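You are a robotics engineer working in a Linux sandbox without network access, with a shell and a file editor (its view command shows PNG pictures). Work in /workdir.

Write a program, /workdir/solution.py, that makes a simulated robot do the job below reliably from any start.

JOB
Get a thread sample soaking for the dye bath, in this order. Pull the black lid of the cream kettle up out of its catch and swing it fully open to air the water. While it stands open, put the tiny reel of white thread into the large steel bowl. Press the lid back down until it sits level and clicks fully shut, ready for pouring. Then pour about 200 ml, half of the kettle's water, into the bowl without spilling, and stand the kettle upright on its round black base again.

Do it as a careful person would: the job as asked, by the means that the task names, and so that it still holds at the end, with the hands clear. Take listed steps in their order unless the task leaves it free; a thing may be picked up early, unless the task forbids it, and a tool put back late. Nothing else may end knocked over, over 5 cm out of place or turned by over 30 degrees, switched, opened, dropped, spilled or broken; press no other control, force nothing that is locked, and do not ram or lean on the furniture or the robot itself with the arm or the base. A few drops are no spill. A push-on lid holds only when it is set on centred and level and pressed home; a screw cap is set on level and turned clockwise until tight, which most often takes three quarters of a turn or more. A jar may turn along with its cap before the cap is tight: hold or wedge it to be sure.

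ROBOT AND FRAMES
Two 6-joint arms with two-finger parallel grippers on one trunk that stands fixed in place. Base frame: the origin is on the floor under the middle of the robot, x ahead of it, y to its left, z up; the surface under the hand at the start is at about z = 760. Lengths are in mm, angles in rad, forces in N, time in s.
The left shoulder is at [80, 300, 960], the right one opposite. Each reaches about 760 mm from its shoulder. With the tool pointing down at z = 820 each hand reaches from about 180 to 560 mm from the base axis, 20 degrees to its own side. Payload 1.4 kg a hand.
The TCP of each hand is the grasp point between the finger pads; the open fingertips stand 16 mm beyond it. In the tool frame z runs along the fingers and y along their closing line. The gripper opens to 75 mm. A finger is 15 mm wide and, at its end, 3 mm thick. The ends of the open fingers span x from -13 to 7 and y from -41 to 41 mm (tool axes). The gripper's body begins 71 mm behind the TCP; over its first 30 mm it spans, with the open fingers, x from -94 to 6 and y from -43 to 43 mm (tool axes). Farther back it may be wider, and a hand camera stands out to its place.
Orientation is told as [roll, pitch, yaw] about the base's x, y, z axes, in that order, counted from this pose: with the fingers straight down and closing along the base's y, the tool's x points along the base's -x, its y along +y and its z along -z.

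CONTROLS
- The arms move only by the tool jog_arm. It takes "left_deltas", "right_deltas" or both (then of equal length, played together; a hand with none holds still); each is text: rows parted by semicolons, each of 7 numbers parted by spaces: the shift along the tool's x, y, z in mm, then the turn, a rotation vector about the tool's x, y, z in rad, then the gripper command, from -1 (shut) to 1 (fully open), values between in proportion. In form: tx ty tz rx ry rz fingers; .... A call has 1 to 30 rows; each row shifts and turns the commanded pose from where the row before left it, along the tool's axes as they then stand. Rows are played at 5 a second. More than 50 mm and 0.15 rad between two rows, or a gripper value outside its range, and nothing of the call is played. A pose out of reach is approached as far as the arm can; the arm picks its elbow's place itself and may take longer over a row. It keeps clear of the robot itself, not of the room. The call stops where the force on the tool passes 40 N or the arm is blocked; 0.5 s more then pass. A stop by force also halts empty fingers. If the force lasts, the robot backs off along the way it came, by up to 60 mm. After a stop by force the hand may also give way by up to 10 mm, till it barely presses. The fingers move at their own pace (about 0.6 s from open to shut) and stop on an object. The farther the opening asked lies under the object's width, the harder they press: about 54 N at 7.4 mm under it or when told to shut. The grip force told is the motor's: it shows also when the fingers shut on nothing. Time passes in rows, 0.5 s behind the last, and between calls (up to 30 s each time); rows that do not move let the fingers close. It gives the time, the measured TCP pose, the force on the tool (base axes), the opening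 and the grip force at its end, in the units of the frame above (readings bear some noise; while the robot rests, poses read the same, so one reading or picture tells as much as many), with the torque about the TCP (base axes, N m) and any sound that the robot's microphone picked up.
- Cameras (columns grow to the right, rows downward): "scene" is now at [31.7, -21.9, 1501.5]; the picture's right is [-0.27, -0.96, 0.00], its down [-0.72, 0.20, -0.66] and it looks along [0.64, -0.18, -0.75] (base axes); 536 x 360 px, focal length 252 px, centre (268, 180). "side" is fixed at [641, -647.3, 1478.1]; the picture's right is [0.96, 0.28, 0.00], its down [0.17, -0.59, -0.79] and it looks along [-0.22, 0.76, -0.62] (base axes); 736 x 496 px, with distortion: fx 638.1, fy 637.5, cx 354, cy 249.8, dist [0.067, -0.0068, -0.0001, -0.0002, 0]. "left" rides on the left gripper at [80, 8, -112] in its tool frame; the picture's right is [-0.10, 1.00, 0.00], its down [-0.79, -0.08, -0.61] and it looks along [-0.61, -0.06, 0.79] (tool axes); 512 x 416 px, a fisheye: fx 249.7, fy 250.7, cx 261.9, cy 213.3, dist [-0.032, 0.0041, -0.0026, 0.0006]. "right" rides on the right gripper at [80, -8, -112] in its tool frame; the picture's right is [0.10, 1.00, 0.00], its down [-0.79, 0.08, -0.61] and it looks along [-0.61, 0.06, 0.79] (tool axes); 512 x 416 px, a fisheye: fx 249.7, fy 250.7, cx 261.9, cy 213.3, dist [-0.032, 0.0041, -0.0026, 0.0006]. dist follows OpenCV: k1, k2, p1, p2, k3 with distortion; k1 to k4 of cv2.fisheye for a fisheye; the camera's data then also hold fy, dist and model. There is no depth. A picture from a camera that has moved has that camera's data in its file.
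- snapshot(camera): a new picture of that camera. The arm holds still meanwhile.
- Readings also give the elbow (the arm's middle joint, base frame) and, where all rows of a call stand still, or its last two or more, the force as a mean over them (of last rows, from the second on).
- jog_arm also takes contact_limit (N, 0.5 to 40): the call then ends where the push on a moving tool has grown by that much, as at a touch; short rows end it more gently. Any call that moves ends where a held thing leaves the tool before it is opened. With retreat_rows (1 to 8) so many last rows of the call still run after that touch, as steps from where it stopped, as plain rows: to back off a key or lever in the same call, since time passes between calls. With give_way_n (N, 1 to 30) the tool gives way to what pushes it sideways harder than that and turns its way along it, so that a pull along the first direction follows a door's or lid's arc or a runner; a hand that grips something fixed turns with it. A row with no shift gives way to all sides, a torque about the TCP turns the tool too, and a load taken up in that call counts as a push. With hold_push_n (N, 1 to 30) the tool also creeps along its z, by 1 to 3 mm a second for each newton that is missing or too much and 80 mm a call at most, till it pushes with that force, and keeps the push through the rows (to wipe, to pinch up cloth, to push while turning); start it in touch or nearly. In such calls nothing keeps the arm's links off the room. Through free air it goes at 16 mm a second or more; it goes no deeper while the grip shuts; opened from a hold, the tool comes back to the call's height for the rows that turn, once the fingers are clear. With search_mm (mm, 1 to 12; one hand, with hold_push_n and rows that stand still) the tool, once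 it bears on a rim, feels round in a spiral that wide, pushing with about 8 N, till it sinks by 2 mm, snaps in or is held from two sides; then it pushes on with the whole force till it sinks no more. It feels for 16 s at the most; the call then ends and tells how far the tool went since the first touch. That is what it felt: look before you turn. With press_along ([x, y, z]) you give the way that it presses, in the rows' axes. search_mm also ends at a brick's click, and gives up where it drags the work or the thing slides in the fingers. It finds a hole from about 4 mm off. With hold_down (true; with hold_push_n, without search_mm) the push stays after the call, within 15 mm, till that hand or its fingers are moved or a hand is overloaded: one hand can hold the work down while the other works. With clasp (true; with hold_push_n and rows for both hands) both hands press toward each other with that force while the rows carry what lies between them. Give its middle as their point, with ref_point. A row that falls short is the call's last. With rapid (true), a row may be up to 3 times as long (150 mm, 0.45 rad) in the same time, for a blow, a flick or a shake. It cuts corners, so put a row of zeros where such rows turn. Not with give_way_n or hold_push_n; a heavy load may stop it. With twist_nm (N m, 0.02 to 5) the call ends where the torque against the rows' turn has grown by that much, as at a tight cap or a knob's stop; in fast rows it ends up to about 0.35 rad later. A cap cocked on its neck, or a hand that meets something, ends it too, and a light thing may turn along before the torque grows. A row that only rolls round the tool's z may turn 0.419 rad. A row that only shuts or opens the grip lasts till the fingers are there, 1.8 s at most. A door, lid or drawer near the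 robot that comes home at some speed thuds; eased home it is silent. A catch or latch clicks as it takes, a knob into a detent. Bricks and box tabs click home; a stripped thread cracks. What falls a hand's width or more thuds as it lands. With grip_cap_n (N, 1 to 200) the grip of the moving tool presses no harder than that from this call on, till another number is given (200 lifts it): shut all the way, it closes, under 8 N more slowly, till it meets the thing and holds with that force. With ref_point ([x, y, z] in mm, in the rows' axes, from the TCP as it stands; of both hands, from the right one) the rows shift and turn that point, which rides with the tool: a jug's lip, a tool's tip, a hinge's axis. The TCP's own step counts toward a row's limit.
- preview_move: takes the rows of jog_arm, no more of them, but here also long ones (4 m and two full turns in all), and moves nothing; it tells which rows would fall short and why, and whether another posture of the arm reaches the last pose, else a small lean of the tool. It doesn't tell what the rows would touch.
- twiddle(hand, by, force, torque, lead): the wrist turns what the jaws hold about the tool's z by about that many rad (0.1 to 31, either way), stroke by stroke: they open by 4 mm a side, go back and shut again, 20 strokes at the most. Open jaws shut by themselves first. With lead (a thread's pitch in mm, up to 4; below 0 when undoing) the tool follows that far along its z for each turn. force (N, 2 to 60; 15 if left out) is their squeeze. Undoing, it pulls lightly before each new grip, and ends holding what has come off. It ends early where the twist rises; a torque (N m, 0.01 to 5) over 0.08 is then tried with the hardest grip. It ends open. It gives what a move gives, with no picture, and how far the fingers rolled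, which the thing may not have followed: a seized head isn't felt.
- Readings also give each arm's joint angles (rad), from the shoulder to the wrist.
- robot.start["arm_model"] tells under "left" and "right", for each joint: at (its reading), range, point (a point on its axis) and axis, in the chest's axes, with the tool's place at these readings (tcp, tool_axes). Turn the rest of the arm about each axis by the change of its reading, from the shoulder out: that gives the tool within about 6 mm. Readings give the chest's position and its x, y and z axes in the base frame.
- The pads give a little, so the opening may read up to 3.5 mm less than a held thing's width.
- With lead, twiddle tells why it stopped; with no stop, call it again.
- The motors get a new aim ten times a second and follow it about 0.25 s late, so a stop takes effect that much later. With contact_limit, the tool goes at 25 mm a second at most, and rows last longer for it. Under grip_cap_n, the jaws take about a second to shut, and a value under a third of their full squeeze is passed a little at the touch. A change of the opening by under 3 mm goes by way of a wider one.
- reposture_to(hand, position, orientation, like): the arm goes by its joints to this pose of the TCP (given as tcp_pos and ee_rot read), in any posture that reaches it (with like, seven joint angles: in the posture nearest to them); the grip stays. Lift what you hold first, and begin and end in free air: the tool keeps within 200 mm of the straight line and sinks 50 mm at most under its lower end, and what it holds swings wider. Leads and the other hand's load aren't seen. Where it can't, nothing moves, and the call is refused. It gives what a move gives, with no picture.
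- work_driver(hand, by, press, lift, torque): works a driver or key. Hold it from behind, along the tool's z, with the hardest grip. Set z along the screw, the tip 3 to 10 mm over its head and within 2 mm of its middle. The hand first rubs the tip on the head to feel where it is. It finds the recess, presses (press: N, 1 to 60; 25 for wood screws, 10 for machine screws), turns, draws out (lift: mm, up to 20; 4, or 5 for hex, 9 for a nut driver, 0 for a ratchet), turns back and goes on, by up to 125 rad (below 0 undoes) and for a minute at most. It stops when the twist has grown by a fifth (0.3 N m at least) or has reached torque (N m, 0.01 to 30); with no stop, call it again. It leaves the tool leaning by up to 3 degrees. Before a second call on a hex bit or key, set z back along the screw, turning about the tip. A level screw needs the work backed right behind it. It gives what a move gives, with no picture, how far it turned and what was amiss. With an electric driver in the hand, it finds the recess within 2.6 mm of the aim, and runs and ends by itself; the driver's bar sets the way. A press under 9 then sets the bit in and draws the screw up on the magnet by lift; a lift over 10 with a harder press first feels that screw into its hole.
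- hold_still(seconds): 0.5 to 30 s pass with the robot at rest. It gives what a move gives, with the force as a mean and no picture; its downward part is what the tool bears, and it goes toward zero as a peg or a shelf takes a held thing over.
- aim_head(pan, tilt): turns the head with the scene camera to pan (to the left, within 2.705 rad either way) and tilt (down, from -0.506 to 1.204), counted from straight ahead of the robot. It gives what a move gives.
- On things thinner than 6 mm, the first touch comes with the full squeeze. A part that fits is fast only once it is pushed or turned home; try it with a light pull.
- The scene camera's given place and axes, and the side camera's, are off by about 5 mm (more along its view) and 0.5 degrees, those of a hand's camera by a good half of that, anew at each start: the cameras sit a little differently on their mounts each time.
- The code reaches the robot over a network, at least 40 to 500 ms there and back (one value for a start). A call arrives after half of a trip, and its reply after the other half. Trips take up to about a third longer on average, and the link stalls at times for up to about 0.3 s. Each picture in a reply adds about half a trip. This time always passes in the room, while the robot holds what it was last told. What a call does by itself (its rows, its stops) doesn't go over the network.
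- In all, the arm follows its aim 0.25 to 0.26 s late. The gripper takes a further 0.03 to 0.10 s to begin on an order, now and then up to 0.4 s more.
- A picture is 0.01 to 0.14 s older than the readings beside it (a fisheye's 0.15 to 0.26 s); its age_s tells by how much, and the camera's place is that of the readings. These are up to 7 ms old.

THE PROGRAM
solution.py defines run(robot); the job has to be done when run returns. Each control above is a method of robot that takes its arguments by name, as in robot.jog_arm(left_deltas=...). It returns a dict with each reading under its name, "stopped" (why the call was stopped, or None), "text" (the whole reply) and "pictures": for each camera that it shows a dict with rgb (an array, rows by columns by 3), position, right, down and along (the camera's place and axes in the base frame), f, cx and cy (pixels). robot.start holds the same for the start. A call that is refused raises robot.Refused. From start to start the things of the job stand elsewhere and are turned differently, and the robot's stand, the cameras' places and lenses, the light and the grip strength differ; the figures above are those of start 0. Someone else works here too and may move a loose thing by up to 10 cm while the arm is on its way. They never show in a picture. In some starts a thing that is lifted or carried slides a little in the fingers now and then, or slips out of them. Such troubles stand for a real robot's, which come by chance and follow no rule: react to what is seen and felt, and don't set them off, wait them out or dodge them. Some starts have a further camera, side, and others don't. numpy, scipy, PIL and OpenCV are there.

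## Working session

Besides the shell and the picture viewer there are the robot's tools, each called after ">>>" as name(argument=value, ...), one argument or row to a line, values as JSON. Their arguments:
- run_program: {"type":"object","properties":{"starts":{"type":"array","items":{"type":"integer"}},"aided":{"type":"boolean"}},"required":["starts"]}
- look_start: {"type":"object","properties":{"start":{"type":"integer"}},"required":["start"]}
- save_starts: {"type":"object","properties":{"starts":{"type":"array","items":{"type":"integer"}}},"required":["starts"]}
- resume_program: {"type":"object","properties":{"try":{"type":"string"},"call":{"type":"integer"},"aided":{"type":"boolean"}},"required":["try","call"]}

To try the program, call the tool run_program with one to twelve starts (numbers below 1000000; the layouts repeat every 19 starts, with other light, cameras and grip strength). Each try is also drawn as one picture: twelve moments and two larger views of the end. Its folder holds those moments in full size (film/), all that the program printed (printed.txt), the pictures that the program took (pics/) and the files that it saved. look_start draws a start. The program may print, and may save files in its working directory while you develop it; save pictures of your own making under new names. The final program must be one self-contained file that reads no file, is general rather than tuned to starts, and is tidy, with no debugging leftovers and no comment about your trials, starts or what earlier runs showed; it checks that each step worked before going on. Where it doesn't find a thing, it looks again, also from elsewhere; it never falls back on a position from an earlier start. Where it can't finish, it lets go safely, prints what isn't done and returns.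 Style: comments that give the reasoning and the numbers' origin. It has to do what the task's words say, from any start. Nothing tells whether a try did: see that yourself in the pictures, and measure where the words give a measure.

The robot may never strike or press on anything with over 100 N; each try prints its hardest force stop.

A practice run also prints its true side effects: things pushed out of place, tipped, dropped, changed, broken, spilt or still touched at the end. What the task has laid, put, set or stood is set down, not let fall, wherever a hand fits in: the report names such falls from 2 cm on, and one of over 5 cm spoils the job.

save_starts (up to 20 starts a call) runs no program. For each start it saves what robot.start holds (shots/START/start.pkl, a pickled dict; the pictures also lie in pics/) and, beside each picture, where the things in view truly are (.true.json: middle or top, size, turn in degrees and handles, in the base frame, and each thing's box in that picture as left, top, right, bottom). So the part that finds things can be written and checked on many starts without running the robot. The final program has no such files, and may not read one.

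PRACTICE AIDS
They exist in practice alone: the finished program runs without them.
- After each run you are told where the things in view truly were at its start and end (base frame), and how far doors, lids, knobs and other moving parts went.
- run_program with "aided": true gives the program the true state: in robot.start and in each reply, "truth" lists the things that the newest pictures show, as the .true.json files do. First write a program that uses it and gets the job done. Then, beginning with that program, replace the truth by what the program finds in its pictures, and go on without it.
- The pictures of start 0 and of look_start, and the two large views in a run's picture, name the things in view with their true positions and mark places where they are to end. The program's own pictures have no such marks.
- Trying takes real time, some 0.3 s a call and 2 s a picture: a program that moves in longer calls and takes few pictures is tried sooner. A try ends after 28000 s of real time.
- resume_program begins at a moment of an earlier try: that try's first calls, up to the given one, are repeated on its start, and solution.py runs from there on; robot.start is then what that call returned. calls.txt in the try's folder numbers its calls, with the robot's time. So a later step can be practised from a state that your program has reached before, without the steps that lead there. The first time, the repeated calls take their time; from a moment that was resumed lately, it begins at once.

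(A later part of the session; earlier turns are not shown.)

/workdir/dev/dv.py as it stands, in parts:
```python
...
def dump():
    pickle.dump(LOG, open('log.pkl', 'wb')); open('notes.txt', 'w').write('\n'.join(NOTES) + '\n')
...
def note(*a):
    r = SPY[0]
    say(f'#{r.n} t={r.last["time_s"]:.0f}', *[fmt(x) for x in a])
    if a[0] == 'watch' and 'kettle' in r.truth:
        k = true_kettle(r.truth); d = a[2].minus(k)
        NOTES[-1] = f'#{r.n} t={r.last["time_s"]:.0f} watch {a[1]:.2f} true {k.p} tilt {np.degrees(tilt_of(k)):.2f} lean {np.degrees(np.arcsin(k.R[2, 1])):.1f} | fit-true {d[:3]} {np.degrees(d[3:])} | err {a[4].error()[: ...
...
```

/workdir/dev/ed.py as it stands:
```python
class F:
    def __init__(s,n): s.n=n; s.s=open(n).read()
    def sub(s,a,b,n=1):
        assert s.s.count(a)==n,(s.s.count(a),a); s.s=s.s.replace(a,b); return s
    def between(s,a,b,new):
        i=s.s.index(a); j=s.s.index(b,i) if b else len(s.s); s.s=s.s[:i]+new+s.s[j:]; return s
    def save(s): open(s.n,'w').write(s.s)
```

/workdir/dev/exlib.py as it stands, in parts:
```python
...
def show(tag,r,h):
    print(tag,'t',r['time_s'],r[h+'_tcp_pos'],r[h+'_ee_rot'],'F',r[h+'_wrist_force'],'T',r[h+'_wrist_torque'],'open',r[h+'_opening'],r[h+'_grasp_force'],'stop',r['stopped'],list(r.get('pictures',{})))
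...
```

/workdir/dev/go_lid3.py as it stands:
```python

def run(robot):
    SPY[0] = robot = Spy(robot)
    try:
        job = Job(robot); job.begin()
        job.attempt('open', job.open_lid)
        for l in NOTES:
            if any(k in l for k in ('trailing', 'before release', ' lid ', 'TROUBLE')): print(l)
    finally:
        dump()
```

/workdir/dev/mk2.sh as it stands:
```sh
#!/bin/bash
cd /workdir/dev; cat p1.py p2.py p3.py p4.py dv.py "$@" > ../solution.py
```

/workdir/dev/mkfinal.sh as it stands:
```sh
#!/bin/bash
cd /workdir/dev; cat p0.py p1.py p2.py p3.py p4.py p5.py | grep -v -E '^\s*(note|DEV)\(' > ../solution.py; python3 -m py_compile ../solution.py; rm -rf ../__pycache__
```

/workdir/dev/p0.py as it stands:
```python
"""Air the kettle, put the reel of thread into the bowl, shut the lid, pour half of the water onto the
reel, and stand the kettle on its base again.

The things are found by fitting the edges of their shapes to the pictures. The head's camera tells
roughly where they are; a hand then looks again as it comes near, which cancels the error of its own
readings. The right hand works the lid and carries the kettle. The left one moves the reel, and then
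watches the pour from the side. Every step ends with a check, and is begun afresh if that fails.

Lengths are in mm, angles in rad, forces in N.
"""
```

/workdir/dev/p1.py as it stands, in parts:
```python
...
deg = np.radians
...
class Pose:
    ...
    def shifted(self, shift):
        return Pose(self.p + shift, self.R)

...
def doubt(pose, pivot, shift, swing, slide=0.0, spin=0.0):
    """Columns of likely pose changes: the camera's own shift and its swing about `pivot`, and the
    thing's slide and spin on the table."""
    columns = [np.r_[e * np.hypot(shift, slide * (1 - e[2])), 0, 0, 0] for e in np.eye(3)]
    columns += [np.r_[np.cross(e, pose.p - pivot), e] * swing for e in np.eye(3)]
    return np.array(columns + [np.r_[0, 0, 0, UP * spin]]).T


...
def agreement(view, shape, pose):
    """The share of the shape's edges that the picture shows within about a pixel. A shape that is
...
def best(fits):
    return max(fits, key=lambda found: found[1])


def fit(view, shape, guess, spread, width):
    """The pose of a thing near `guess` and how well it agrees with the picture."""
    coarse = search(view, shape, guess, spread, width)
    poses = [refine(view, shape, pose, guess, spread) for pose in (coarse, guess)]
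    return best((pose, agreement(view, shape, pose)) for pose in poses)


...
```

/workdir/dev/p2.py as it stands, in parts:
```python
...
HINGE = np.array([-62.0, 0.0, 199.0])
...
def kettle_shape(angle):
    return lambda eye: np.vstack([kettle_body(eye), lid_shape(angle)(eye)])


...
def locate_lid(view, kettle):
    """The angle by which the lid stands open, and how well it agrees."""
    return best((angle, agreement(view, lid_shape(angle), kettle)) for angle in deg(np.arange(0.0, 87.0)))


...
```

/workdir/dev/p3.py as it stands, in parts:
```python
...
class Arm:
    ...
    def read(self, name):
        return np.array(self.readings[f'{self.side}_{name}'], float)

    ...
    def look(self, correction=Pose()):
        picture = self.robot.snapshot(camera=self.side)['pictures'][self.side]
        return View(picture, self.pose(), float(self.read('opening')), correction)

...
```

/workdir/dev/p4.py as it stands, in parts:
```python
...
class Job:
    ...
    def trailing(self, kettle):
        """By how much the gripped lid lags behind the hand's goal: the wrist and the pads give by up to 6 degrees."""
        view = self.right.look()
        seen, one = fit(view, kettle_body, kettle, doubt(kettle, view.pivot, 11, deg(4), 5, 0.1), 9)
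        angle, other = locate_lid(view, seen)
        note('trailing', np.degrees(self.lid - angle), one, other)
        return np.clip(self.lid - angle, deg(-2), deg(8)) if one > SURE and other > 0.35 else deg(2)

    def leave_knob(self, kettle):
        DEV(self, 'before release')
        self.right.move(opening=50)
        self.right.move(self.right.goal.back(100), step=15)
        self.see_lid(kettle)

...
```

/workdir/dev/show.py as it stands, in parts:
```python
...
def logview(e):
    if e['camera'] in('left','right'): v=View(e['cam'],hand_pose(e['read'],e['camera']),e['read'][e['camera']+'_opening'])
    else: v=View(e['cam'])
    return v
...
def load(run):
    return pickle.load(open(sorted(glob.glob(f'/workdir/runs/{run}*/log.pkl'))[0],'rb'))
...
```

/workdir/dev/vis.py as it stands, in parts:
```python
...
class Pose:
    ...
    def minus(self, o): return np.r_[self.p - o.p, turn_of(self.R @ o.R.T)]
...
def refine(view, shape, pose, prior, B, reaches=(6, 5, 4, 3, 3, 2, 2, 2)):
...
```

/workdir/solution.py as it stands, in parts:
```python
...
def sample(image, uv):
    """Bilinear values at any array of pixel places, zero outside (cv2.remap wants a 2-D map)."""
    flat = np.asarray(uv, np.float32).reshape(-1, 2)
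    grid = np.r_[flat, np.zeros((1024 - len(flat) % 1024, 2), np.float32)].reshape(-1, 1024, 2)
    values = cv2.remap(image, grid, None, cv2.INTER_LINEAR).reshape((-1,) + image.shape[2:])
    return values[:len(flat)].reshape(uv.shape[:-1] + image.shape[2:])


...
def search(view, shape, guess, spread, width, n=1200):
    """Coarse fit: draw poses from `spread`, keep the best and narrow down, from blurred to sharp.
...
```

>>> run_program(
  starts=[259486,816180,808703],
  aided=true,
)

```text
start 259486: the program ran to its end; ended at 164 s after 102 calls; force stops 0; side effects: none; picture: runs/079_start259486/film.png
truly, at the start (base frame, mm): kettle lid middle [611.0, -143.0, 975.0], turned to -0.0 degrees (shut 0.0, open 82.0); thread spool middle [394.0, 193.0, 781.0], turned 99.0 degrees; dye bowl middle [654.0, 111.0, 822.0], turned -171.0 degrees; kettle middle [610.0, -171.0, 874.0], turned -90.0 degrees; kettle switch middle [513.0, -195.0, 798.0], turned to 0.0 degrees (shut 0.0, open 14.0); kettle plug middle [590.0, -380.0, 781.0], turned -90.0 degrees; kettle base cord middle [619.0, -268.0, 769.0]; kettle base middle [610.0, -140.0, 771.0], turned -90.0 degrees; ball winder core middle [790.0, -180.0, 807.0], turned -90.0 degrees
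truly, at the end (base frame, mm): kettle lid middle [610.0, -192.0, 1032.0], turned to 82.0 degrees (shut 0.0, open 82.0); thread spool middle [394.0, 193.0, 781.0], turned 99.0 degrees; dye bowl middle [654.0, 111.0, 822.0], turned -171.0 degrees; kettle middle [608.0, -170.0, 874.0], turned -86.0 degrees; kettle plug middle [590.0, -380.0, 781.0], turned -90.0 degrees; kettle switch middle [514.0, -202.0, 798.0], turned to 0.0 degrees (shut 0.0, open 14.0); kettle base cord middle [619.0, -267.0, 769.0]
truly, parts that move: kettle lid turns from 0 (shut) to 82 (open) degrees: -0 at the start, -0 to 82 on the way, 82 at the end; kettle switch turns from 0 (shut) to 14 (open) degrees: 0 at the start, 0 to 0 on the way, 0 at the end
at 74     lid 73.9 kettle [610.0, -172.0, 874.0] tilt 0 pivot [609.0, -203.0, 975.0] tcp-in-lid [ 25.9   0.8 212. ] err [ -1.   -0.7 -10.8] [-1.   0.5  0.8] F [0.2 1.9 2.8] op 22.8
trailing 8.0
at 82     lid 82.0 kettle [608.0, -175.0, 876.0] tilt 3 pivot [608.0, -210.0, 975.0] tcp-in-lid [ 22.3   0.6 234. ] err [ -1.3   0.4 -13.9] [1.8 3.3 0.2] F [ 3.5 -0.4  5.1] op 22.7
let go    lid -0.0 kettle [609.0, -171.0, 874.0] tilt 0 pivot [610.0, -201.0, 975.0] tcp-in-lid [ 10.9   0.4 233.8] err [-1.3  1.  -2.5] [0.8 1.1 0.3] F [ 1.3 -0.3  2.6] op 49.8
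away      lid -0.0 kettle [609.0, -171.0, 874.0] tilt 0 pivot [610.0, -201.0, 975.0] tcp-in-lid [  0.5  88.7 274.1] err [-3.1 -0.5 13.3] [-0.3 -1.8  0.3] F [ 3.5  0.7 -0.2] op 49.8
at 74     lid 73.5 kettle [608.0, -171.0, 874.0] tilt 1 pivot [609.0, -201.0, 975.0] tcp-in-lid [ 26.    1.4 210.3] err [-0.8 -1.8 -9.6] [-0.4  0.   0.8] F [1.3 1.4 3.6] op 22.7
trailing 8.0
at 82     lid 82.0 kettle [607.0, -174.0, 876.0] tilt 3 pivot [607.0, -209.0, 975.0] tcp-in-lid [ 22.6   2.4 232.5] err [  0.2  -0.8 -12.7] [2.6 2.4 0.3] F [0.3 0.1 4.7] op 22.4
let go    lid -0.0 kettle [608.0, -170.0, 874.0] tilt 0 pivot [610.0, -200.0, 975.0] tcp-in-lid [ 15.    1.3 232.3] err [-0.8 -0.5 -5.1] [1.1 0.8 0.3] F [2.7 0.1 1.9] op 50.3
away      lid -0.0 kettle [608.0, -170.0, 874.0] tilt 0 pivot [610.0, -200.0, 975.0] tcp-in-lid [  5.5  90.5 272.6] err [-1.8 -1.8  9.6] [ 0.  -1.9  0.2] F [ 7.2 -0.7 -0.3] op 50.3
at 74     lid 74.2 kettle [608.0, -171.0, 874.0] tilt 1 pivot [609.0, -201.0, 975.0] tcp-in-lid [ 26.2   1.6 213. ] err [ -0.2   0.1 -11.8] [-1.1  0.4  0.8] F [1.6 1.6 2.1] op 22.6
trailing 0.0
at 82     lid 82.0 kettle [607.0, -171.0, 874.0] tilt 1 pivot [609.0, -202.0, 975.0] tcp-in-lid [ 24.    1.2 224.2] err [ -0.7   0.8 -12.1] [-0.9  0.4  1.2] F [-1.7  0.8  3.6] op 22.7
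let go    lid 82.0 kettle [608.0, -170.0, 874.0] tilt 0 pivot [611.0, -200.0, 975.0] tcp-in-lid [ 15.7   1.8 222.8] err [ 0.  -0.1 -3.8] [-0.3 -0.1  0.6] F [-0.5  0.6  2.5] op 49.8
away      lid 82.0 kettle [608.0, -170.0, 874.0] tilt 0 pivot [611.0, -200.0, 975.0] tcp-in-lid [ 15.9  89.5 263.8] err [-2.4  0.3  7.5] [-0.2 -0.8  0.3] F [ 3.9 -0.1 -0.5] op 49.8

start 816180: the program ran to its end; ended at 49 s after 35 calls; force stops 0; side effects: none; picture: runs/079_start816180/film.png
truly, at the start (base frame, mm): kettle lid middle [611.0, -143.0, 975.0], turned to -0.0 degrees (shut 0.0, open 82.0); thread spool middle [399.0, 265.0, 781.0], turned -158.0 degrees; dye bowl middle [640.0, 106.0, 822.0], turned 4.0 degrees; kettle middle [610.0, -171.0, 874.0], turned -90.0 degrees; kettle switch middle [513.0, -195.0, 798.0], turned to 0.0 degrees (shut 0.0, open 14.0); kettle plug middle [590.0, -380.0, 781.0], turned -90.0 degrees; kettle base cord middle [619.0, -268.0, 769.0]; kettle base middle [610.0, -140.0, 771.0], turned -90.0 degrees; ball winder core middle [790.0, -180.0, 807.0], turned -90.0 degrees
truly, at the end (base frame, mm): kettle lid middle [610.0, -195.0, 1032.0], turned to 82.0 degrees (shut 0.0, open 82.0); thread spool middle [399.0, 265.0, 781.0], turned -158.0 degrees; dye bowl middle [640.0, 106.0, 822.0], turned 4.0 degrees; kettle middle [610.0, -173.0, 874.0], turned -91.0 degrees; kettle plug middle [590.0, -380.0, 781.0], turned -90.0 degrees; kettle switch middle [513.0, -195.0, 798.0], turned to 0.0 degrees (shut 0.0, open 14.0); kettle base cord middle [619.0, -268.0, 769.0]
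truly, parts that move: kettle lid turns from 0 (shut) to 82 (open) degrees: -0 at the start, -0 to 82 on the way, 82 at the end; kettle switch turns from 0 (shut) to 14 (open) degrees: 0 at the start, 0 to 0 on the way, 0 at the end
at 74     lid 72.7 kettle [610.0, -172.0, 874.0] tilt 0 pivot [609.0, -203.0, 975.0] tcp-in-lid [ 15.1   0.1 208.6] err [-3.5 -1.1  2.5] [ 0.3 -0.1  0.3] F [2.3 2.4 1.5] op 22.4
trailing 1.0000000000000013
at 82     lid 81.3 kettle [610.0, -173.0, 874.0] tilt 0 pivot [609.0, -203.0, 975.0] tcp-in-lid [ 12.5   0.2 220.2] err [-3.5 -1.7  2.6] [ 0.9 -0.6  0.4] F [0.6 2.1 0.2] op 22.4
let go    lid 82.0 kettle [610.0, -173.0, 874.0] tilt 0 pivot [609.0, -203.0, 975.0] tcp-in-lid [ 12.7   0.9 220.8] err [-2.7 -1.2  2.3] [ 0.8 -0.6  0. ] F [-0.2  1.4  0.6] op 49.7
away      lid 82.0 kettle [610.0, -173.0, 874.0] tilt 0 pivot [609.0, -203.0, 975.0] tcp-in-lid [ 22.4  87.3 265.4] err [-6.2  0.7  1.5] [0.  0.1 0.1] F [ 5.   0.9 -0.4] op 49.7

start 808703: the program ran to its end; ended at 47 s after 33 calls; force stops 0; side effects: none; picture: runs/079_start808703/film.png
truly, at the start (base frame, mm): kettle lid middle [561.0, -193.0, 975.0], turned to -0.0 degrees (shut 0.0, open 82.0); thread spool middle [413.0, 156.0, 781.0], turned 133.0 degrees; dye bowl middle [603.0, 82.0, 822.0], turned 83.0 degrees; kettle middle [560.0, -221.0, 874.0], turned -90.0 degrees; kettle base top [560.0, -190.0, 777.0], turned 0.0 degrees; kettle switch middle [463.0, -245.0, 798.0], turned to 0.0 degrees (shut 0.0, open 14.0); kettle base cord middle [569.0, -318.0, 769.0]; kettle plug middle [540.0, -430.0, 781.0], turned -90.0 degrees; kettle base middle [560.0, -190.0, 771.0], turned -90.0 degrees; ball winder core middle [740.0, -230.0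, 807.0], turned -90.0 degrees; taut yarn hank middle [676.0, 550.0, 813.0], turned -90.0 degrees; ball winder core middle [800.0, -310.0, 807.0], turned -90.0 degrees
truly, at the end (base frame, mm): kettle lid middle [570.0, -242.0, 1032.0], turned to 81.8 degrees (shut 0.0, open 82.0); thread spool middle [413.0, 156.0, 781.0], turned 133.0 degrees; dye bowl middle [603.0, 82.0, 822.0], turned 83.0 degrees; kettle middle [568.0, -220.0, 874.0], turned -86.0 degrees; kettle base top [561.0, -190.0, 777.0], turned 0.0 degrees; kettle plug middle [540.0, -430.0, 781.0], turned -90.0 degrees; kettle switch middle [473.0, -250.0, 798.0], turned to 0.0 degrees (shut 0.0, open 14.0); kettle base cord middle [569.0, -318.0, 769.0]; taut yarn hank middle [676.0, 550.0, 813.0], turned -90.0 degrees; kettle base middle [561.0, -190.0, 771.0], turned -90.0 degrees; ball winder crank middle [660.0, -670.0, 823.0], turned to 0.0 degrees (shut 0.0, open 360.0)
truly, parts that move: kettle lid turns from 0 (shut) to 82 (open) degrees: -0 at the start, -0 to 82 on the way, 81.8 at the end; kettle switch turns from 0 (shut) to 14 (open) degrees: 0 at the start, 0 to 0 on the way, 0 at the end; ball winder crank turns from 0 (shut) to 360 (open) degrees: 0 at the start, 0 to 0 on the way, 0 at the end
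at 74     lid 73.8 kettle [568.0, -221.0, 874.0] tilt 1 pivot [571.0, -250.0, 975.0] tcp-in-lid [ 20.8   0.2 215.4] err [-3.   4.3 -7. ] [1.7 1.8 0.5] F [-2.  -1.3  3.1] op 22.3
trailing 0.0
at 82     lid 82.0 kettle [569.0, -220.0, 874.0] tilt 0 pivot [572.0, -249.0, 975.0] tcp-in-lid [ 18.1   0.9 225.3] err [-2.4  3.7 -6.5] [1.5 1.4 0.8] F [-4.7 -1.   1.6] op 22.3
let go    lid 82.0 kettle [568.0, -220.0, 874.0] tilt 0 pivot [570.0, -250.0, 975.0] tcp-in-lid [ 18.6   0.9 225. ] err [-2.4  3.4 -7. ] [0.8 1.  0.8] F [-3.3 -0.8  2.1] op 49.6
away      lid 81.8 kettle [568.0, -220.0, 874.0] tilt 0 pivot [570.0, -250.0, 975.0] tcp-in-lid [ 24.8  88.6 263.1] err [-5.  -0.5 -1.6] [-0.1  0.1 -0.2] F [ 7.  -0.5 -0.1] op 49.6
```

```bash
cd /workdir; cp dev/final_v6.py solution.py
```

```text
(no output)
```

```bash
cd /workdir/dev; cat > t71.py <<'EOF'
exec(open('/workdir/dev/show.py').read().split("if __name__")[0])
np.set_printoptions(precision=1, suppress=True, linewidth=200)
S=[]
for d in sorted(glob.glob('/workdir/runs/079*')+glob.glob('/workdir/runs/071*')+glob.glob('/workdir/runs/069*')):
    try: L=pickle.load(open(d+'/log.pkl','rb'))
    except Exception as e: print(d,'no log'); continue
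    for e in L:
        if e['camera']=='right' and e['fits'] and e['read']['right_opening']<30:
            T={t['name']:t for t in e['truth']}; true=T['kettle lid']['now']
            if not 60<true<79: continue
            f=e['fits'][0]; v=logview(e); K=Pose(*f['pose']); G=Pose(*f['guess']); a,s=locate_lid(v,K); dd=K.minus(G)
            print(d[-15:],e['n'],'true',true,'seen',round(np.degrees(a)),f"{f['score']:.2f} {s:.2f}",'hinge moved',K(HINGE)-G(HINGE),np.degrees(dd[3:]))
            S.append((d[-15:],e,true))
pickle.dump(S,open('/tmp/lidset.pkl','wb'))
EOF
python3 t71.py
```

```text
069_start376049 20 true 66.1 seen 67 0.88 0.56 hinge moved [ 6.2 -3.5 -9.5] [-0.4 -2.9 -3.3]
069_start376049 22 true 69.9 seen 70 0.88 0.55 hinge moved [  5.4  -3.1 -10.4] [-0.4 -3.2 -3.7]
069_start376049 24 true 73.8 seen 74 0.89 0.61 hinge moved [  5.4  -3.3 -11.3] [-0.2 -3.2 -3.8]
069_start376049 26 true 77.7 seen 78 0.86 0.55 hinge moved [  5.1  -2.7 -11.3] [-0.2 -3.3 -4. ]
069_start376049 32 true 77.1 seen 76 0.88 0.49 hinge moved [  5.5  -0.8 -11.1] [-0.4 -3.2 -3.1]
069_start376049 34 true 73.4 seen 73 0.88 0.51 hinge moved [  5.3  -1.  -11.2] [-0.6 -3.3 -3.3]
069_start376049 36 true 67.8 seen 68 0.88 0.58 hinge moved [  5.5  -1.  -10. ] [-0.7 -3.2 -3. ]
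069_start570663 20 true 69.6 seen 70 0.82 0.65 hinge moved [2.  1.7 0.8] [-0.3  0.   0.1]
069_start570663 22 true 73.9 seen 74 0.87 0.68 hinge moved [1.4 1.8 1.3] [-0.3 -0.   0.2]
069_start570663 24 true 77.6 seen 78 0.88 0.58 hinge moved [2.1 1.9 0.7] [-0.6  0.  -0.1]
069_start570663 32 true 78.0 seen 78 0.85 0.56 hinge moved [2.1 1.7 0.7] [-0.6  0.   0.3]
069_start570663 34 true 74.3 seen 75 0.86 0.51 hinge moved [1.7 2.  1.3] [-0.5 -0.1  0.4]
069_start570663 36 true 68.0 seen 68 0.80 0.57 hinge moved [2.1 2.1 0.8] [-0.5  0.   0.4]
069_start808703 24 true 69.8 seen 70 0.77 0.68 hinge moved [ -1.  -11.1   4.6] [-4.   0.9  2.2]
069_start808703 26 true 73.2 seen 73 0.80 0.82 hinge moved [ -0.2 -12.3   4.6] [-4.4  0.9  3.3]
069_start808703 28 true 77.3 seen 77 0.81 0.72 hinge moved [-0.5 -9.4  3.2] [-4.4  0.2  4.3]
069_start808703 36 true 75.6 seen 76 0.80 0.71 hinge moved [  0.9 -10.7   2.8] [-4.7  0.3  5.3]
069_start808703 38 true 71.4 seen 72 0.79 0.70 hinge moved [  1.9 -10.5   3.5] [-4.5  0.1  5.2]
069_start808703 40 true 64.5 seen 65 0.77 0.79 hinge moved [ 3.7 -9.5  4.4] [-4.1 -0.1  4.6]
069_start816180 21 true 71.2 seen 71 0.83 0.68 hinge moved [ 4.5 -1.5 -1.8] [-0.1  0.9 -0.7]
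069_start816180 23 true 75.1 seen 75 0.83 0.64 hinge moved [ 5.  -1.3 -2.5] [-0.3  1.  -1.4]
069_start816180 33 true 78.5 seen 79 0.88 0.63 hinge moved [ 5.  -1.7 -2.7] [-0.5  1.  -1.6]
069_start816180 35 true 74.4 seen 74 0.90 0.73 hinge moved [ 4.5 -2.2 -2. ] [-0.3  1.1 -1.5]
069_start816180 37 true 68.9 seen 69 0.81 0.71 hinge moved [ 4.3 -1.5 -2.5] [-0.4  1.1 -1.6]
/071_start30022 20 true 73.0 seen 73 0.88 0.61 hinge moved [ 5.7 -2.8 -0.5] [ 0.  -0.1 -0.8]
/071_start30057 20 true 75.6 seen 75 0.87 0.48 hinge moved [0.7 1.  3.3] [-1.1  1.2  1.5]
/071_start30077 24 true 71.6 seen 71 0.86 0.55 hinge moved [-1.   3.6 -1.3] [ 0.  -1.4 -0.6]
/071_start30097 25 true 71.5 seen 72 0.87 0.67 hinge moved [  6.8  -4.  -11.9] [-0.7 -2.2 -2.4]
/071_start30104 23 true 71.7 seen 72 0.86 0.61 hinge moved [ 6.7 -6.2 -2.8] [ 0.6 -0.9 -3. ]
071_start376049 20 true 70.1 seen 70 0.89 0.47 hinge moved [  5.9  -2.4 -10.3] [-0.4 -2.9 -4.1]
071_start450413 20 true 74.0 seen 74 0.84 0.67 hinge moved [ 1.  -0.7  6.7] [-0.7  0.8  2. ]
071_start543107 21 true 72.9 seen 73 0.89 0.59 hinge moved [ 2.  -1.4 -0.5] [-1.3 -1.  -1. ]
071_start570663 20 true 73.4 seen 74 0.85 0.60 hinge moved [2.6 1.7 0.7] [-0.4  0.   0.2]
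071_start646768 20 true 71.0 seen 71 0.86 0.63 hinge moved [ 7.7 -8.  -4.8] [ 0.2 -0.1 -2.7]
071_start808703 19 true 73.8 seen 73 0.83 0.74 hinge moved [  2.5 -10.5   5.5] [-3.7  0.3  4. ]
071_start816180 22 true 72.3 seen 73 0.84 0.51 hinge moved [ 4.3 -0.5 -3.5] [-0.2  0.8 -0.7]
079_start259486 25 true 73.9 seen 12 0.74 0.43 hinge moved [ 5.7 -0.8  5.4] [-0.6  0.1 -2.4]
079_start259486 59 true 73.5 seen 7 0.73 0.39 hinge moved [ 6.5 -0.3  3. ] [-0.4 -0.3 -3.7]
079_start259486 91 true 74.2 seen 74 0.83 0.71 hinge moved [ 0.6 -0.7 12.2] [0.  0.8 1.6]
079_start808703 22 true 73.8 seen 74 0.84 0.77 hinge moved [  4.1 -10.    6.2] [-4.2 -0.   3.4]
079_start816180 24 true 72.8 seen 73 0.82 0.69 hinge moved [ 4.3 -0.7 -2.3] [ 0.2  0.5 -0.5]
```

```bash
cd /workdir/dev; ./show.py 079_start259486 25 59 91 --full --H=500
```

```text
(no output)
```

View /tmp/a.png

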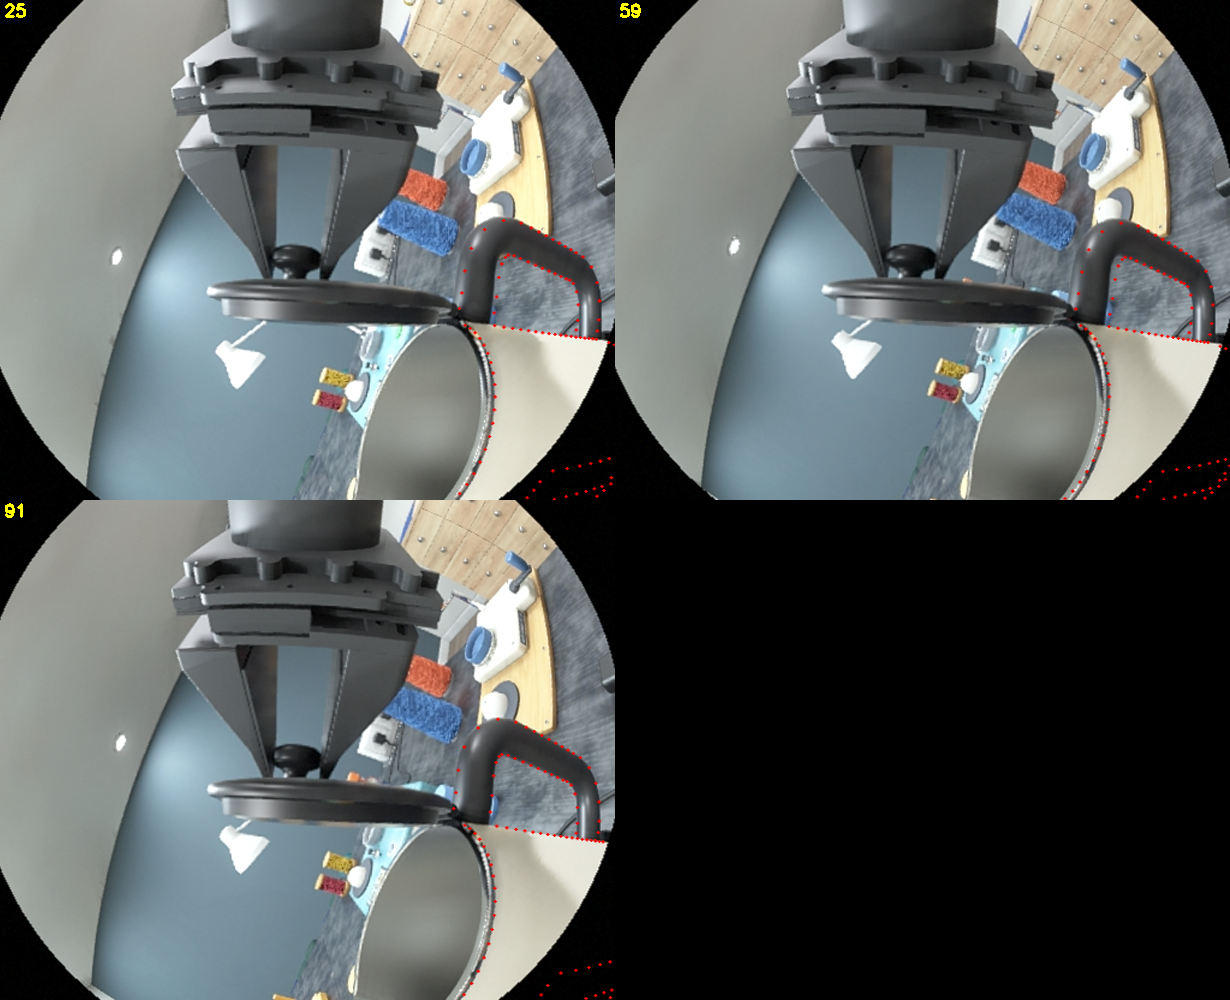

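```bash
cd /workdir/dev; grep -n "def kettle_shape" -A4 p2.py; nproc; cat > t72.py <<'EOF'
import os; os.environ['OMP_NUM_THREADS']=os.environ['OPENBLAS_NUM_THREADS']='1'
exec(open('/workdir/dev/show.py').read().split("if __name__")[0])
import time, multiprocessing as mp
cv2.setNumThreads(1)
S=pickle.load(open('/tmp/lidset.pkl','rb'))
def A(v,G,cmd,sp):
    K,one=fit(v,kettle_body,G,sp,9); a,s=locate_lid(v,K); return a,one,s
def B(v,G,cmd,sp):
    K,one=best(fit(v,kettle_shape(cmd-lag),G,sp,9) for lag in deg([0,3,6])); a,s=locate_lid(v,K); return a,one,s
def C(v,G,cmd,sp):
    K,one=fit(v,kettle_shape(cmd),G,sp,9); K=refine(v,kettle_body,K,G,sp); a,s=locate_lid(v,K); return a,agreement(v,kettle_body,K),s
def D(v,G,cmd,sp):
    lag,one=best((lag,fit(v,kettle_shape(cmd-lag),G,sp,9)[1]) for lag in deg(np.arange(-2,7.1,1.5))); return cmd-lag,one,1
def job(i):
    name,e,true=S[i]; v=logview(e); f=e['fits'][0]; rng=np.random.default_rng(i); out=[]
    for k in range(2):
        G=Pose(*f['guess']).shifted(rng.normal(size=3)*4*k); cmd=deg(true+(0 if '259486' in name and not k else rng.uniform(-1,5)))
        sp=doubt(G,v.pivot,11,deg(4),5,0.1); row=[]
        for m in (A,B,C,D):
            t=time.time(); a,one,s=m(v,G,cmd,sp); row.append((np.degrees(a)-true,one,s,time.time()-t))
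        out.append(row)
    return out
if __name__=='__main__':
    with mp.Pool(os.cpu_count()) as p: R=np.array(sum(p.map(job,range(len(S))),[]))
    for j,n in enumerate('ABCD'):
        e=R[:,j,0]; print(n,'n',len(e),'median',np.median(e).round(2),'>1.5:',np.round(e[abs(e)>1.5],1).tolist(),'min scores',R[:,j,1].min().round(2),R[:,j,2].min().round(2),'t',R[:,j,3].mean().round(2))
EOF
timeout 560 python3 t72.py
```

```text
85:def kettle_shape(angle):
86-    return lambda eye: np.vstack([kettle_body(eye), lid_shape(angle)(eye)])
87-
88-
89-def base_shape(eye):
2
A n 82 median 0.1 >1.5: [-7.3, -61.9, -60.9, -66.5] min scores 0.73 0.36 t 0.4
B n 82 median 0.0 >1.5: [-1.9, -1.6, 1.7, 2.5, 2.0, -1.6, -2.6, -1.7, -1.8, 1.8] min scores 0.71 0.48 t 1.3
C n 82 median 0.1 >1.5: [] min scores 0.71 0.38 t 0.52
D n 82 median -0.06 >1.5: [1.7, 1.9, -2.1, -1.5, 2.0, 2.1] min scores 0.7 1.0 t 2.8
```

```bash
cd /workdir/dev; cp p4.py p4_v11.py; python3 - <<'EOF'
from ed import F
f = F('p4.py')
f.between('    def trailing(self, kettle):', '    def leave_knob(self, kettle):', '''    def trailing(self, kettle):
        """By how much the gripped lid lags behind the hand's goal: mostly a degree, but the wrist and the pads
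        give by up to 6. Little of the body is in view, so it is found with its lid and then fitted alone."""
        view = self.right.look()
        spread = doubt(kettle, view.pivot, 11, deg(4), 5, 0.1)
        seen, _ = fit(view, kettle_shape(self.lid), kettle, spread, 9)
        angle, score = locate_lid(view, refine(view, kettle_body, seen, kettle, spread))
        lag = self.lid - angle
        note('trailing', np.degrees(lag), score)
        return lag if score > 0.35 and deg(-3) < lag < deg(8) else deg(1)

''').save()
EOF
awk 'length>118' p4.py; ./mk2.sh go_lid3.py
```

```text
(no output)
```

>>> run_program(
  starts=[259486,816180,808703,376049,450413,642638],
  aided=true,
)

```text
start 259486: the program ran to its end; ended at 59 s after 34 calls; force stops 0; side effects: none; picture: runs/080_start259486/film.png
truly, at the start (base frame, mm): kettle lid middle [611.0, -143.0, 975.0], turned to -0.0 degrees (shut 0.0, open 82.0); thread spool middle [394.0, 193.0, 781.0], turned 99.0 degrees; dye bowl middle [654.0, 111.0, 822.0], turned -171.0 degrees; kettle middle [610.0, -171.0, 874.0], turned -90.0 degrees; kettle switch middle [513.0, -195.0, 798.0], turned to 0.0 degrees (shut 0.0, open 14.0); kettle plug middle [590.0, -380.0, 781.0], turned -90.0 degrees; kettle base cord middle [619.0, -268.0, 769.0]; kettle base middle [610.0, -140.0, 771.0], turned -90.0 degrees; ball winder core middle [790.0, -180.0, 807.0], turned -90.0 degrees
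truly, at the end (base frame, mm): kettle lid middle [611.0, -194.0, 1032.0], turned to 81.9 degrees (shut 0.0, open 82.0); thread spool middle [394.0, 193.0, 781.0], turned 99.0 degrees; dye bowl middle [654.0, 111.0, 822.0], turned -171.0 degrees; kettle middle [610.0, -172.0, 874.0], turned -89.0 degrees; kettle plug middle [590.0, -380.0, 781.0], turned -90.0 degrees; kettle switch middle [514.0, -197.0, 798.0], turned to 0.0 degrees (shut 0.0, open 14.0); kettle base cord middle [619.0, -268.0, 769.0]
truly, parts that move: kettle lid turns from 0 (shut) to 82 (open) degrees: -0 at the start, -0 to 81.9 on the way, 81.9 at the end; kettle switch turns from 0 (shut) to 14 (open) degrees: 0 at the start, 0 to 0 on the way, 0 at the end
#8 t=15 lid 1.00 0.67
#24 t=38 trailing 0.00 0.69
#26 t=44 before release 81.50 [610.0, -172.0, 874.0] 0
#32 t=52 lid 82.00 0.64

start 816180: the program ran to its end; ended at 48 s after 30 calls; force stops 0; side effects: none; picture: runs/080_start816180/film.png
truly, at the start (base frame, mm): kettle lid middle [611.0, -143.0, 975.0], turned to -0.0 degrees (shut 0.0, open 82.0); thread spool middle [399.0, 265.0, 781.0], turned -158.0 degrees; dye bowl middle [640.0, 106.0, 822.0], turned 4.0 degrees; kettle middle [610.0, -171.0, 874.0], turned -90.0 degrees; kettle switch middle [513.0, -195.0, 798.0], turned to 0.0 degrees (shut 0.0, open 14.0); kettle plug middle [590.0, -380.0, 781.0], turned -90.0 degrees; kettle base cord middle [619.0, -268.0, 769.0]; kettle base middle [610.0, -140.0, 771.0], turned -90.0 degrees; ball winder core middle [790.0, -180.0, 807.0], turned -90.0 degrees
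truly, at the end (base frame, mm): kettle lid middle [610.0, -195.0, 1032.0], turned to 81.8 degrees (shut 0.0, open 82.0); thread spool middle [399.0, 265.0, 781.0], turned -158.0 degrees; dye bowl middle [640.0, 106.0, 822.0], turned 4.0 degrees; kettle middle [610.0, -173.0, 874.0], turned -91.0 degrees; kettle plug middle [590.0, -380.0, 781.0], turned -90.0 degrees; kettle switch middle [513.0, -195.0, 798.0], turned to 0.0 degrees (shut 0.0, open 14.0); kettle base cord middle [619.0, -268.0, 769.0]
truly, parts that move: kettle lid turns from 0 (shut) to 82 (open) degrees: -0 at the start, -0 to 81.8 on the way, 81.8 at the end; kettle switch turns from 0 (shut) to 14 (open) degrees: 0 at the start, 0 to 0 on the way, 0 at the end
#8 t=14 lid 1.00 0.64
#20 t=29 trailing 1.00 0.48
#22 t=35 before release 81.80 [610.0, -173.0, 874.0] 0
#28 t=42 lid 81.00 0.66

start 808703: the program ran to its end; ended at 47 s after 29 calls; force stops 0; side effects: none; picture: runs/080_start808703/film.png
truly, at the start (base frame, mm): kettle lid middle [561.0, -193.0, 975.0], turned to -0.0 degrees (shut 0.0, open 82.0); thread spool middle [413.0, 156.0, 781.0], turned 133.0 degrees; dye bowl middle [603.0, 82.0, 822.0], turned 83.0 degrees; kettle middle [560.0, -221.0, 874.0], turned -90.0 degrees; kettle base top [560.0, -190.0, 777.0], turned 0.0 degrees; kettle switch middle [463.0, -245.0, 798.0], turned to 0.0 degrees (shut 0.0, open 14.0); kettle base cord middle [569.0, -318.0, 769.0]; kettle plug middle [540.0, -430.0, 781.0], turned -90.0 degrees; kettle base middle [560.0, -190.0, 771.0], turned -90.0 degrees; ball winder core middle [740.0, -230.0, 807.0], turned -90.0 degrees; taut yarn hank middle [676.0, 550.0, 813.0], turned -90.0 degrees;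 ball winder core middle [800.0, -310.0, 807.0], turned -90.0 degrees
truly, at the end (base frame, mm): kettle lid middle [570.0, -242.0, 1032.0], turned to 81.9 degrees (shut 0.0, open 82.0); thread spool middle [413.0, 156.0, 781.0], turned 133.0 degrees; dye bowl middle [603.0, 82.0, 822.0], turned 83.0 degrees; kettle middle [568.0, -220.0, 874.0], turned -86.0 degrees; kettle base top [561.0, -190.0, 777.0], turned 0.0 degrees; kettle plug middle [540.0, -430.0, 781.0], turned -90.0 degrees; kettle switch middle [473.0, -251.0, 798.0], turned to 0.0 degrees (shut 0.0, open 14.0); kettle base cord middle [569.0, -318.0, 769.0]; taut yarn hank middle [676.0, 550.0, 813.0], turned -90.0 degrees; kettle base middle [561.0, -190.0, 771.0], turned -90.0 degrees; ball winder crank middle [660.0, -670.0, 823.0], turned to 0.0 degrees (shut 0.0, open 360.0)
truly, parts that move: kettle lid turns from 0 (shut) to 82 (open) degrees: -0 at the start, -0 to 82 on the way, 81.9 at the end; kettle switch turns from 0 (shut) to 14 (open) degrees: 0 at the start, 0 to 0 on the way, 0 at the end; ball winder crank turns from 0 (shut) to 360 (open) degrees: 0 at the start, 0 to 0 on the way, 0 at the end
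#8 t=14 lid 1.00 0.62
#20 t=29 trailing 1.00 0.42
#22 t=35 before release 82.00 [569.0, -220.0, 874.0] 0
#27 t=41 lid 82.00 0.69

start 376049: the program ran to its end; ended at 46 s after 27 calls; force stops 0; side effects: none; picture: runs/080_start376049/film.png
truly, at the start (base frame, mm): kettle lid middle [611.0, -93.0, 975.0], turned to -0.0 degrees (shut 0.0, open 82.0); thread spool middle [449.0, 92.0, 781.0], turned 157.0 degrees; dye bowl middle [667.0, 194.0, 822.0], turned 6.0 degrees; kettle middle [610.0, -121.0, 874.0], turned -90.0 degrees; kettle switch middle [513.0, -145.0, 798.0], turned to 0.0 degrees (shut 0.0, open 14.0); kettle plug middle [590.0, -330.0, 781.0], turned -90.0 degrees; kettle base cord middle [619.0, -218.0, 769.0]; kettle base middle [610.0, -90.0, 771.0], turned -90.0 degrees; ball winder crank middle [710.0, -570.0, 823.0], turned to 0.0 degrees (shut 0.0, open 360.0); ball winder core middle [790.0, -130.0, 807.0], turned -90.0 degrees
truly, at the end (base frame, mm): kettle lid middle [609.0, -140.0, 1032.0], turned to 82.0 degrees (shut 0.0, open 82.0); thread spool middle [449.0, 92.0, 781.0], turned 157.0 degrees; dye bowl middle [667.0, 194.0, 822.0], turned 6.0 degrees; kettle middle [609.0, -119.0, 874.0], turned -92.0 degrees; kettle plug middle [590.0, -330.0, 781.0], turned -90.0 degrees; kettle switch middle [512.0, -138.0, 798.0], turned to 0.0 degrees (shut 0.0, open 14.0); ball winder crank middle [710.0, -570.0, 823.0], turned to 0.0 degrees (shut 0.0, open 360.0); kettle base cord middle [619.0, -218.0, 769.0]
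truly, parts that move: kettle lid turns from 0 (shut) to 82 (open) degrees: -0 at the start, -0 to 82 on the way, 82 at the end; kettle switch turns from 0 (shut) to 14 (open) degrees: 0 at the start, 0 to 0 on the way, 0 at the end; ball winder crank turns from 0 (shut) to 360 (open) degrees: 0 at the start, 0 to 0 on the way, 0 at the end
#8 t=14 lid 1.00 0.75
#19 t=29 trailing 3.00 0.55
#21 t=35 before release 80.90 [610.0, -119.0, 874.0] 0
#25 t=40 lid 81.00 0.66

start 450413: the program ran to its end; ended at 48 s after 29 calls; force stops 0; side effects: none; picture: runs/080_start450413/film.png
truly, at the start (base frame, mm): kettle lid middle [611.0, -143.0, 975.0], turned to -0.0 degrees (shut 0.0, open 82.0); thread spool middle [412.0, 168.0, 781.0], turned -135.0 degrees; dye bowl middle [638.0, 132.0, 822.0], turned -10.0 degrees; kettle middle [610.0, -171.0, 874.0], turned -90.0 degrees; kettle switch middle [513.0, -195.0, 798.0], turned to 0.0 degrees (shut 0.0, open 14.0); kettle plug middle [590.0, -380.0, 781.0], turned -90.0 degrees; kettle base cord middle [619.0, -268.0, 769.0]; kettle base middle [610.0, -140.0, 771.0], turned -90.0 degrees; ball winder core middle [790.0, -180.0, 807.0], turned -90.0 degrees
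truly, at the end (base frame, mm): kettle lid middle [613.0, -195.0, 1032.0], turned to 81.8 degrees (shut 0.0, open 82.0); thread spool middle [412.0, 168.0, 781.0], turned -135.0 degrees; dye bowl middle [638.0, 132.0, 822.0], turned -10.0 degrees; kettle middle [612.0, -173.0, 874.0], turned -88.0 degrees; kettle plug middle [590.0, -380.0, 781.0], turned -90.0 degrees; kettle switch middle [517.0, -201.0, 798.0], turned to 0.0 degrees (shut 0.0, open 14.0); kettle base cord middle [619.0, -268.0, 769.0]
truly, parts that move: kettle lid turns from 0 (shut) to 82 (open) degrees: -0 at the start, -0 to 82 on the way, 81.8 at the end; kettle switch turns from 0 (shut) to 14 (open) degrees: 0 at the start, 0 to 0 on the way, 0 at the end
#8 t=14 lid 1.00 0.70
#20 t=30 trailing 0.00 0.51
#22 t=36 before release 82.00 [612.0, -173.0, 874.0] 0
#27 t=42 lid 82.00 0.63

start 642638: the program ran to its end; ended at 57 s after 33 calls; force stops 0; side effects: none; picture: runs/080_start642638/film.png
truly, at the start (base frame, mm): kettle lid middle [611.0, -93.0, 975.0], turned to -0.0 degrees (shut 0.0, open 82.0); thread spool middle [449.0, 92.0, 781.0], turned 157.0 degrees; dye bowl middle [667.0, 194.0, 822.0], turned 6.0 degrees; kettle middle [610.0, -121.0, 874.0], turned -90.0 degrees; kettle switch middle [513.0, -145.0, 798.0], turned to 0.0 degrees (shut 0.0, open 14.0); kettle plug middle [590.0, -330.0, 781.0], turned -90.0 degrees; kettle base cord middle [619.0, -218.0, 769.0]; kettle base middle [610.0, -90.0, 771.0], turned -90.0 degrees; ball winder crank middle [710.0, -570.0, 823.0], turned to 0.0 degrees (shut 0.0, open 360.0); ball winder core middle [790.0, -130.0, 807.0], turned -90.0 degrees
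truly, at the end (base frame, mm): kettle lid middle [609.0, -142.0, 1032.0], turned to 81.9 degrees (shut 0.0, open 82.0); thread spool middle [449.0, 92.0, 781.0], turned 157.0 degrees; dye bowl middle [667.0, 194.0, 822.0], turned 6.0 degrees; kettle middle [609.0, -120.0, 874.0], turned -91.0 degrees; kettle plug middle [590.0, -330.0, 781.0], turned -90.0 degrees; kettle switch middle [512.0, -142.0, 798.0], turned to 0.0 degrees (shut 0.0, open 14.0); ball winder crank middle [710.0, -570.0, 823.0], turned to 0.0 degrees (shut 0.0, open 360.0); kettle base cord middle [619.0, -218.0, 769.0]
truly, parts that move: kettle lid turns from 0 (shut) to 82 (open) degrees: -0 at the start, -0 to 81.9 on the way, 81.9 at the end; kettle switch turns from 0 (shut) to 14 (open) degrees: 0 at the start, 0 to 0 on the way, 0 at the end; ball winder crank turns from 0 (shut) to 360 (open) degrees: 0 at the start, 0 to 0 on the way, 0 at the end
#9 t=17 lid 1.00 0.79
#24 t=37 trailing 3.00 0.57
#26 t=44 before release 81.50 [609.0, -120.0, 874.0] 0
#31 t=51 lid 81.00 0.64
```

```bash
cd /workdir/dev; ./mkfinal.sh; cd ..; cp solution.py dev/final_v7.py; diff dev/final_v6.py solution.py; awk 'length>118' solution.py; grep -n -E "note\(|DEV|truth|open\(|pickle" solution.py; md5sum solution.py; python3 - <<'EOF'
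import os, random, re
used = {int(re.search(r'start(\d+)', d).group(1)) for d in os.listdir('runs')}
if os.path.isdir('shots'): used |= {int(d) for d in os.listdir('shots') if d.isdigit()}
last = {s % 19 for s in [617890, 298914, 195441, 642638, 325440, 600608, 259486, 774134, 502906, 200184, 960721, 734971]}
random.seed(77)
want = [l for l in range(19) if l not in last] + random.sample(sorted(last), 5)
out = []
for l in want:
    while True:
        s = random.randrange(100000, 1000000)
        if s not in used and s % 19 == l: out.append(s); break
print(out)
EOF
```

```text
864c864,865
<         """By how much the gripped lid lags behind the hand's goal: the wrist and the pads give by up to 6 degrees."""
---
>         """By how much the gripped lid lags behind the hand's goal: mostly a degree, but the wrist and the pads
>         give by up to 6. Little of the body is in view, so it is found with its lid and then fitted alone."""
866,868c867,871
<         seen, one = fit(view, kettle_body, kettle, doubt(kettle, view.pivot, 11, deg(4), 5, 0.1), 9)
<         angle, other = locate_lid(view, seen)
<         return np.clip(self.lid - angle, deg(-2), deg(8)) if one > SURE and other > 0.35 else deg(2)
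---
>         spread = doubt(kettle, view.pivot, 11, deg(4), 5, 0.1)
>         seen, _ = fit(view, kettle_shape(self.lid), kettle, spread, 9)
>         angle, score = locate_lid(view, refine(view, kettle_body, seen, kettle, spread))
>         lag = self.lid - angle
>         return lag if score > 0.35 and deg(-3) < lag < deg(8) else deg(1)
1fe1bde2341e0016d8b13ab649e791de  solution.py
[385132, 710813, 368476, 199815, 535660, 968939, 996756, 802984, 751989, 389676, 796399, 486052]
```

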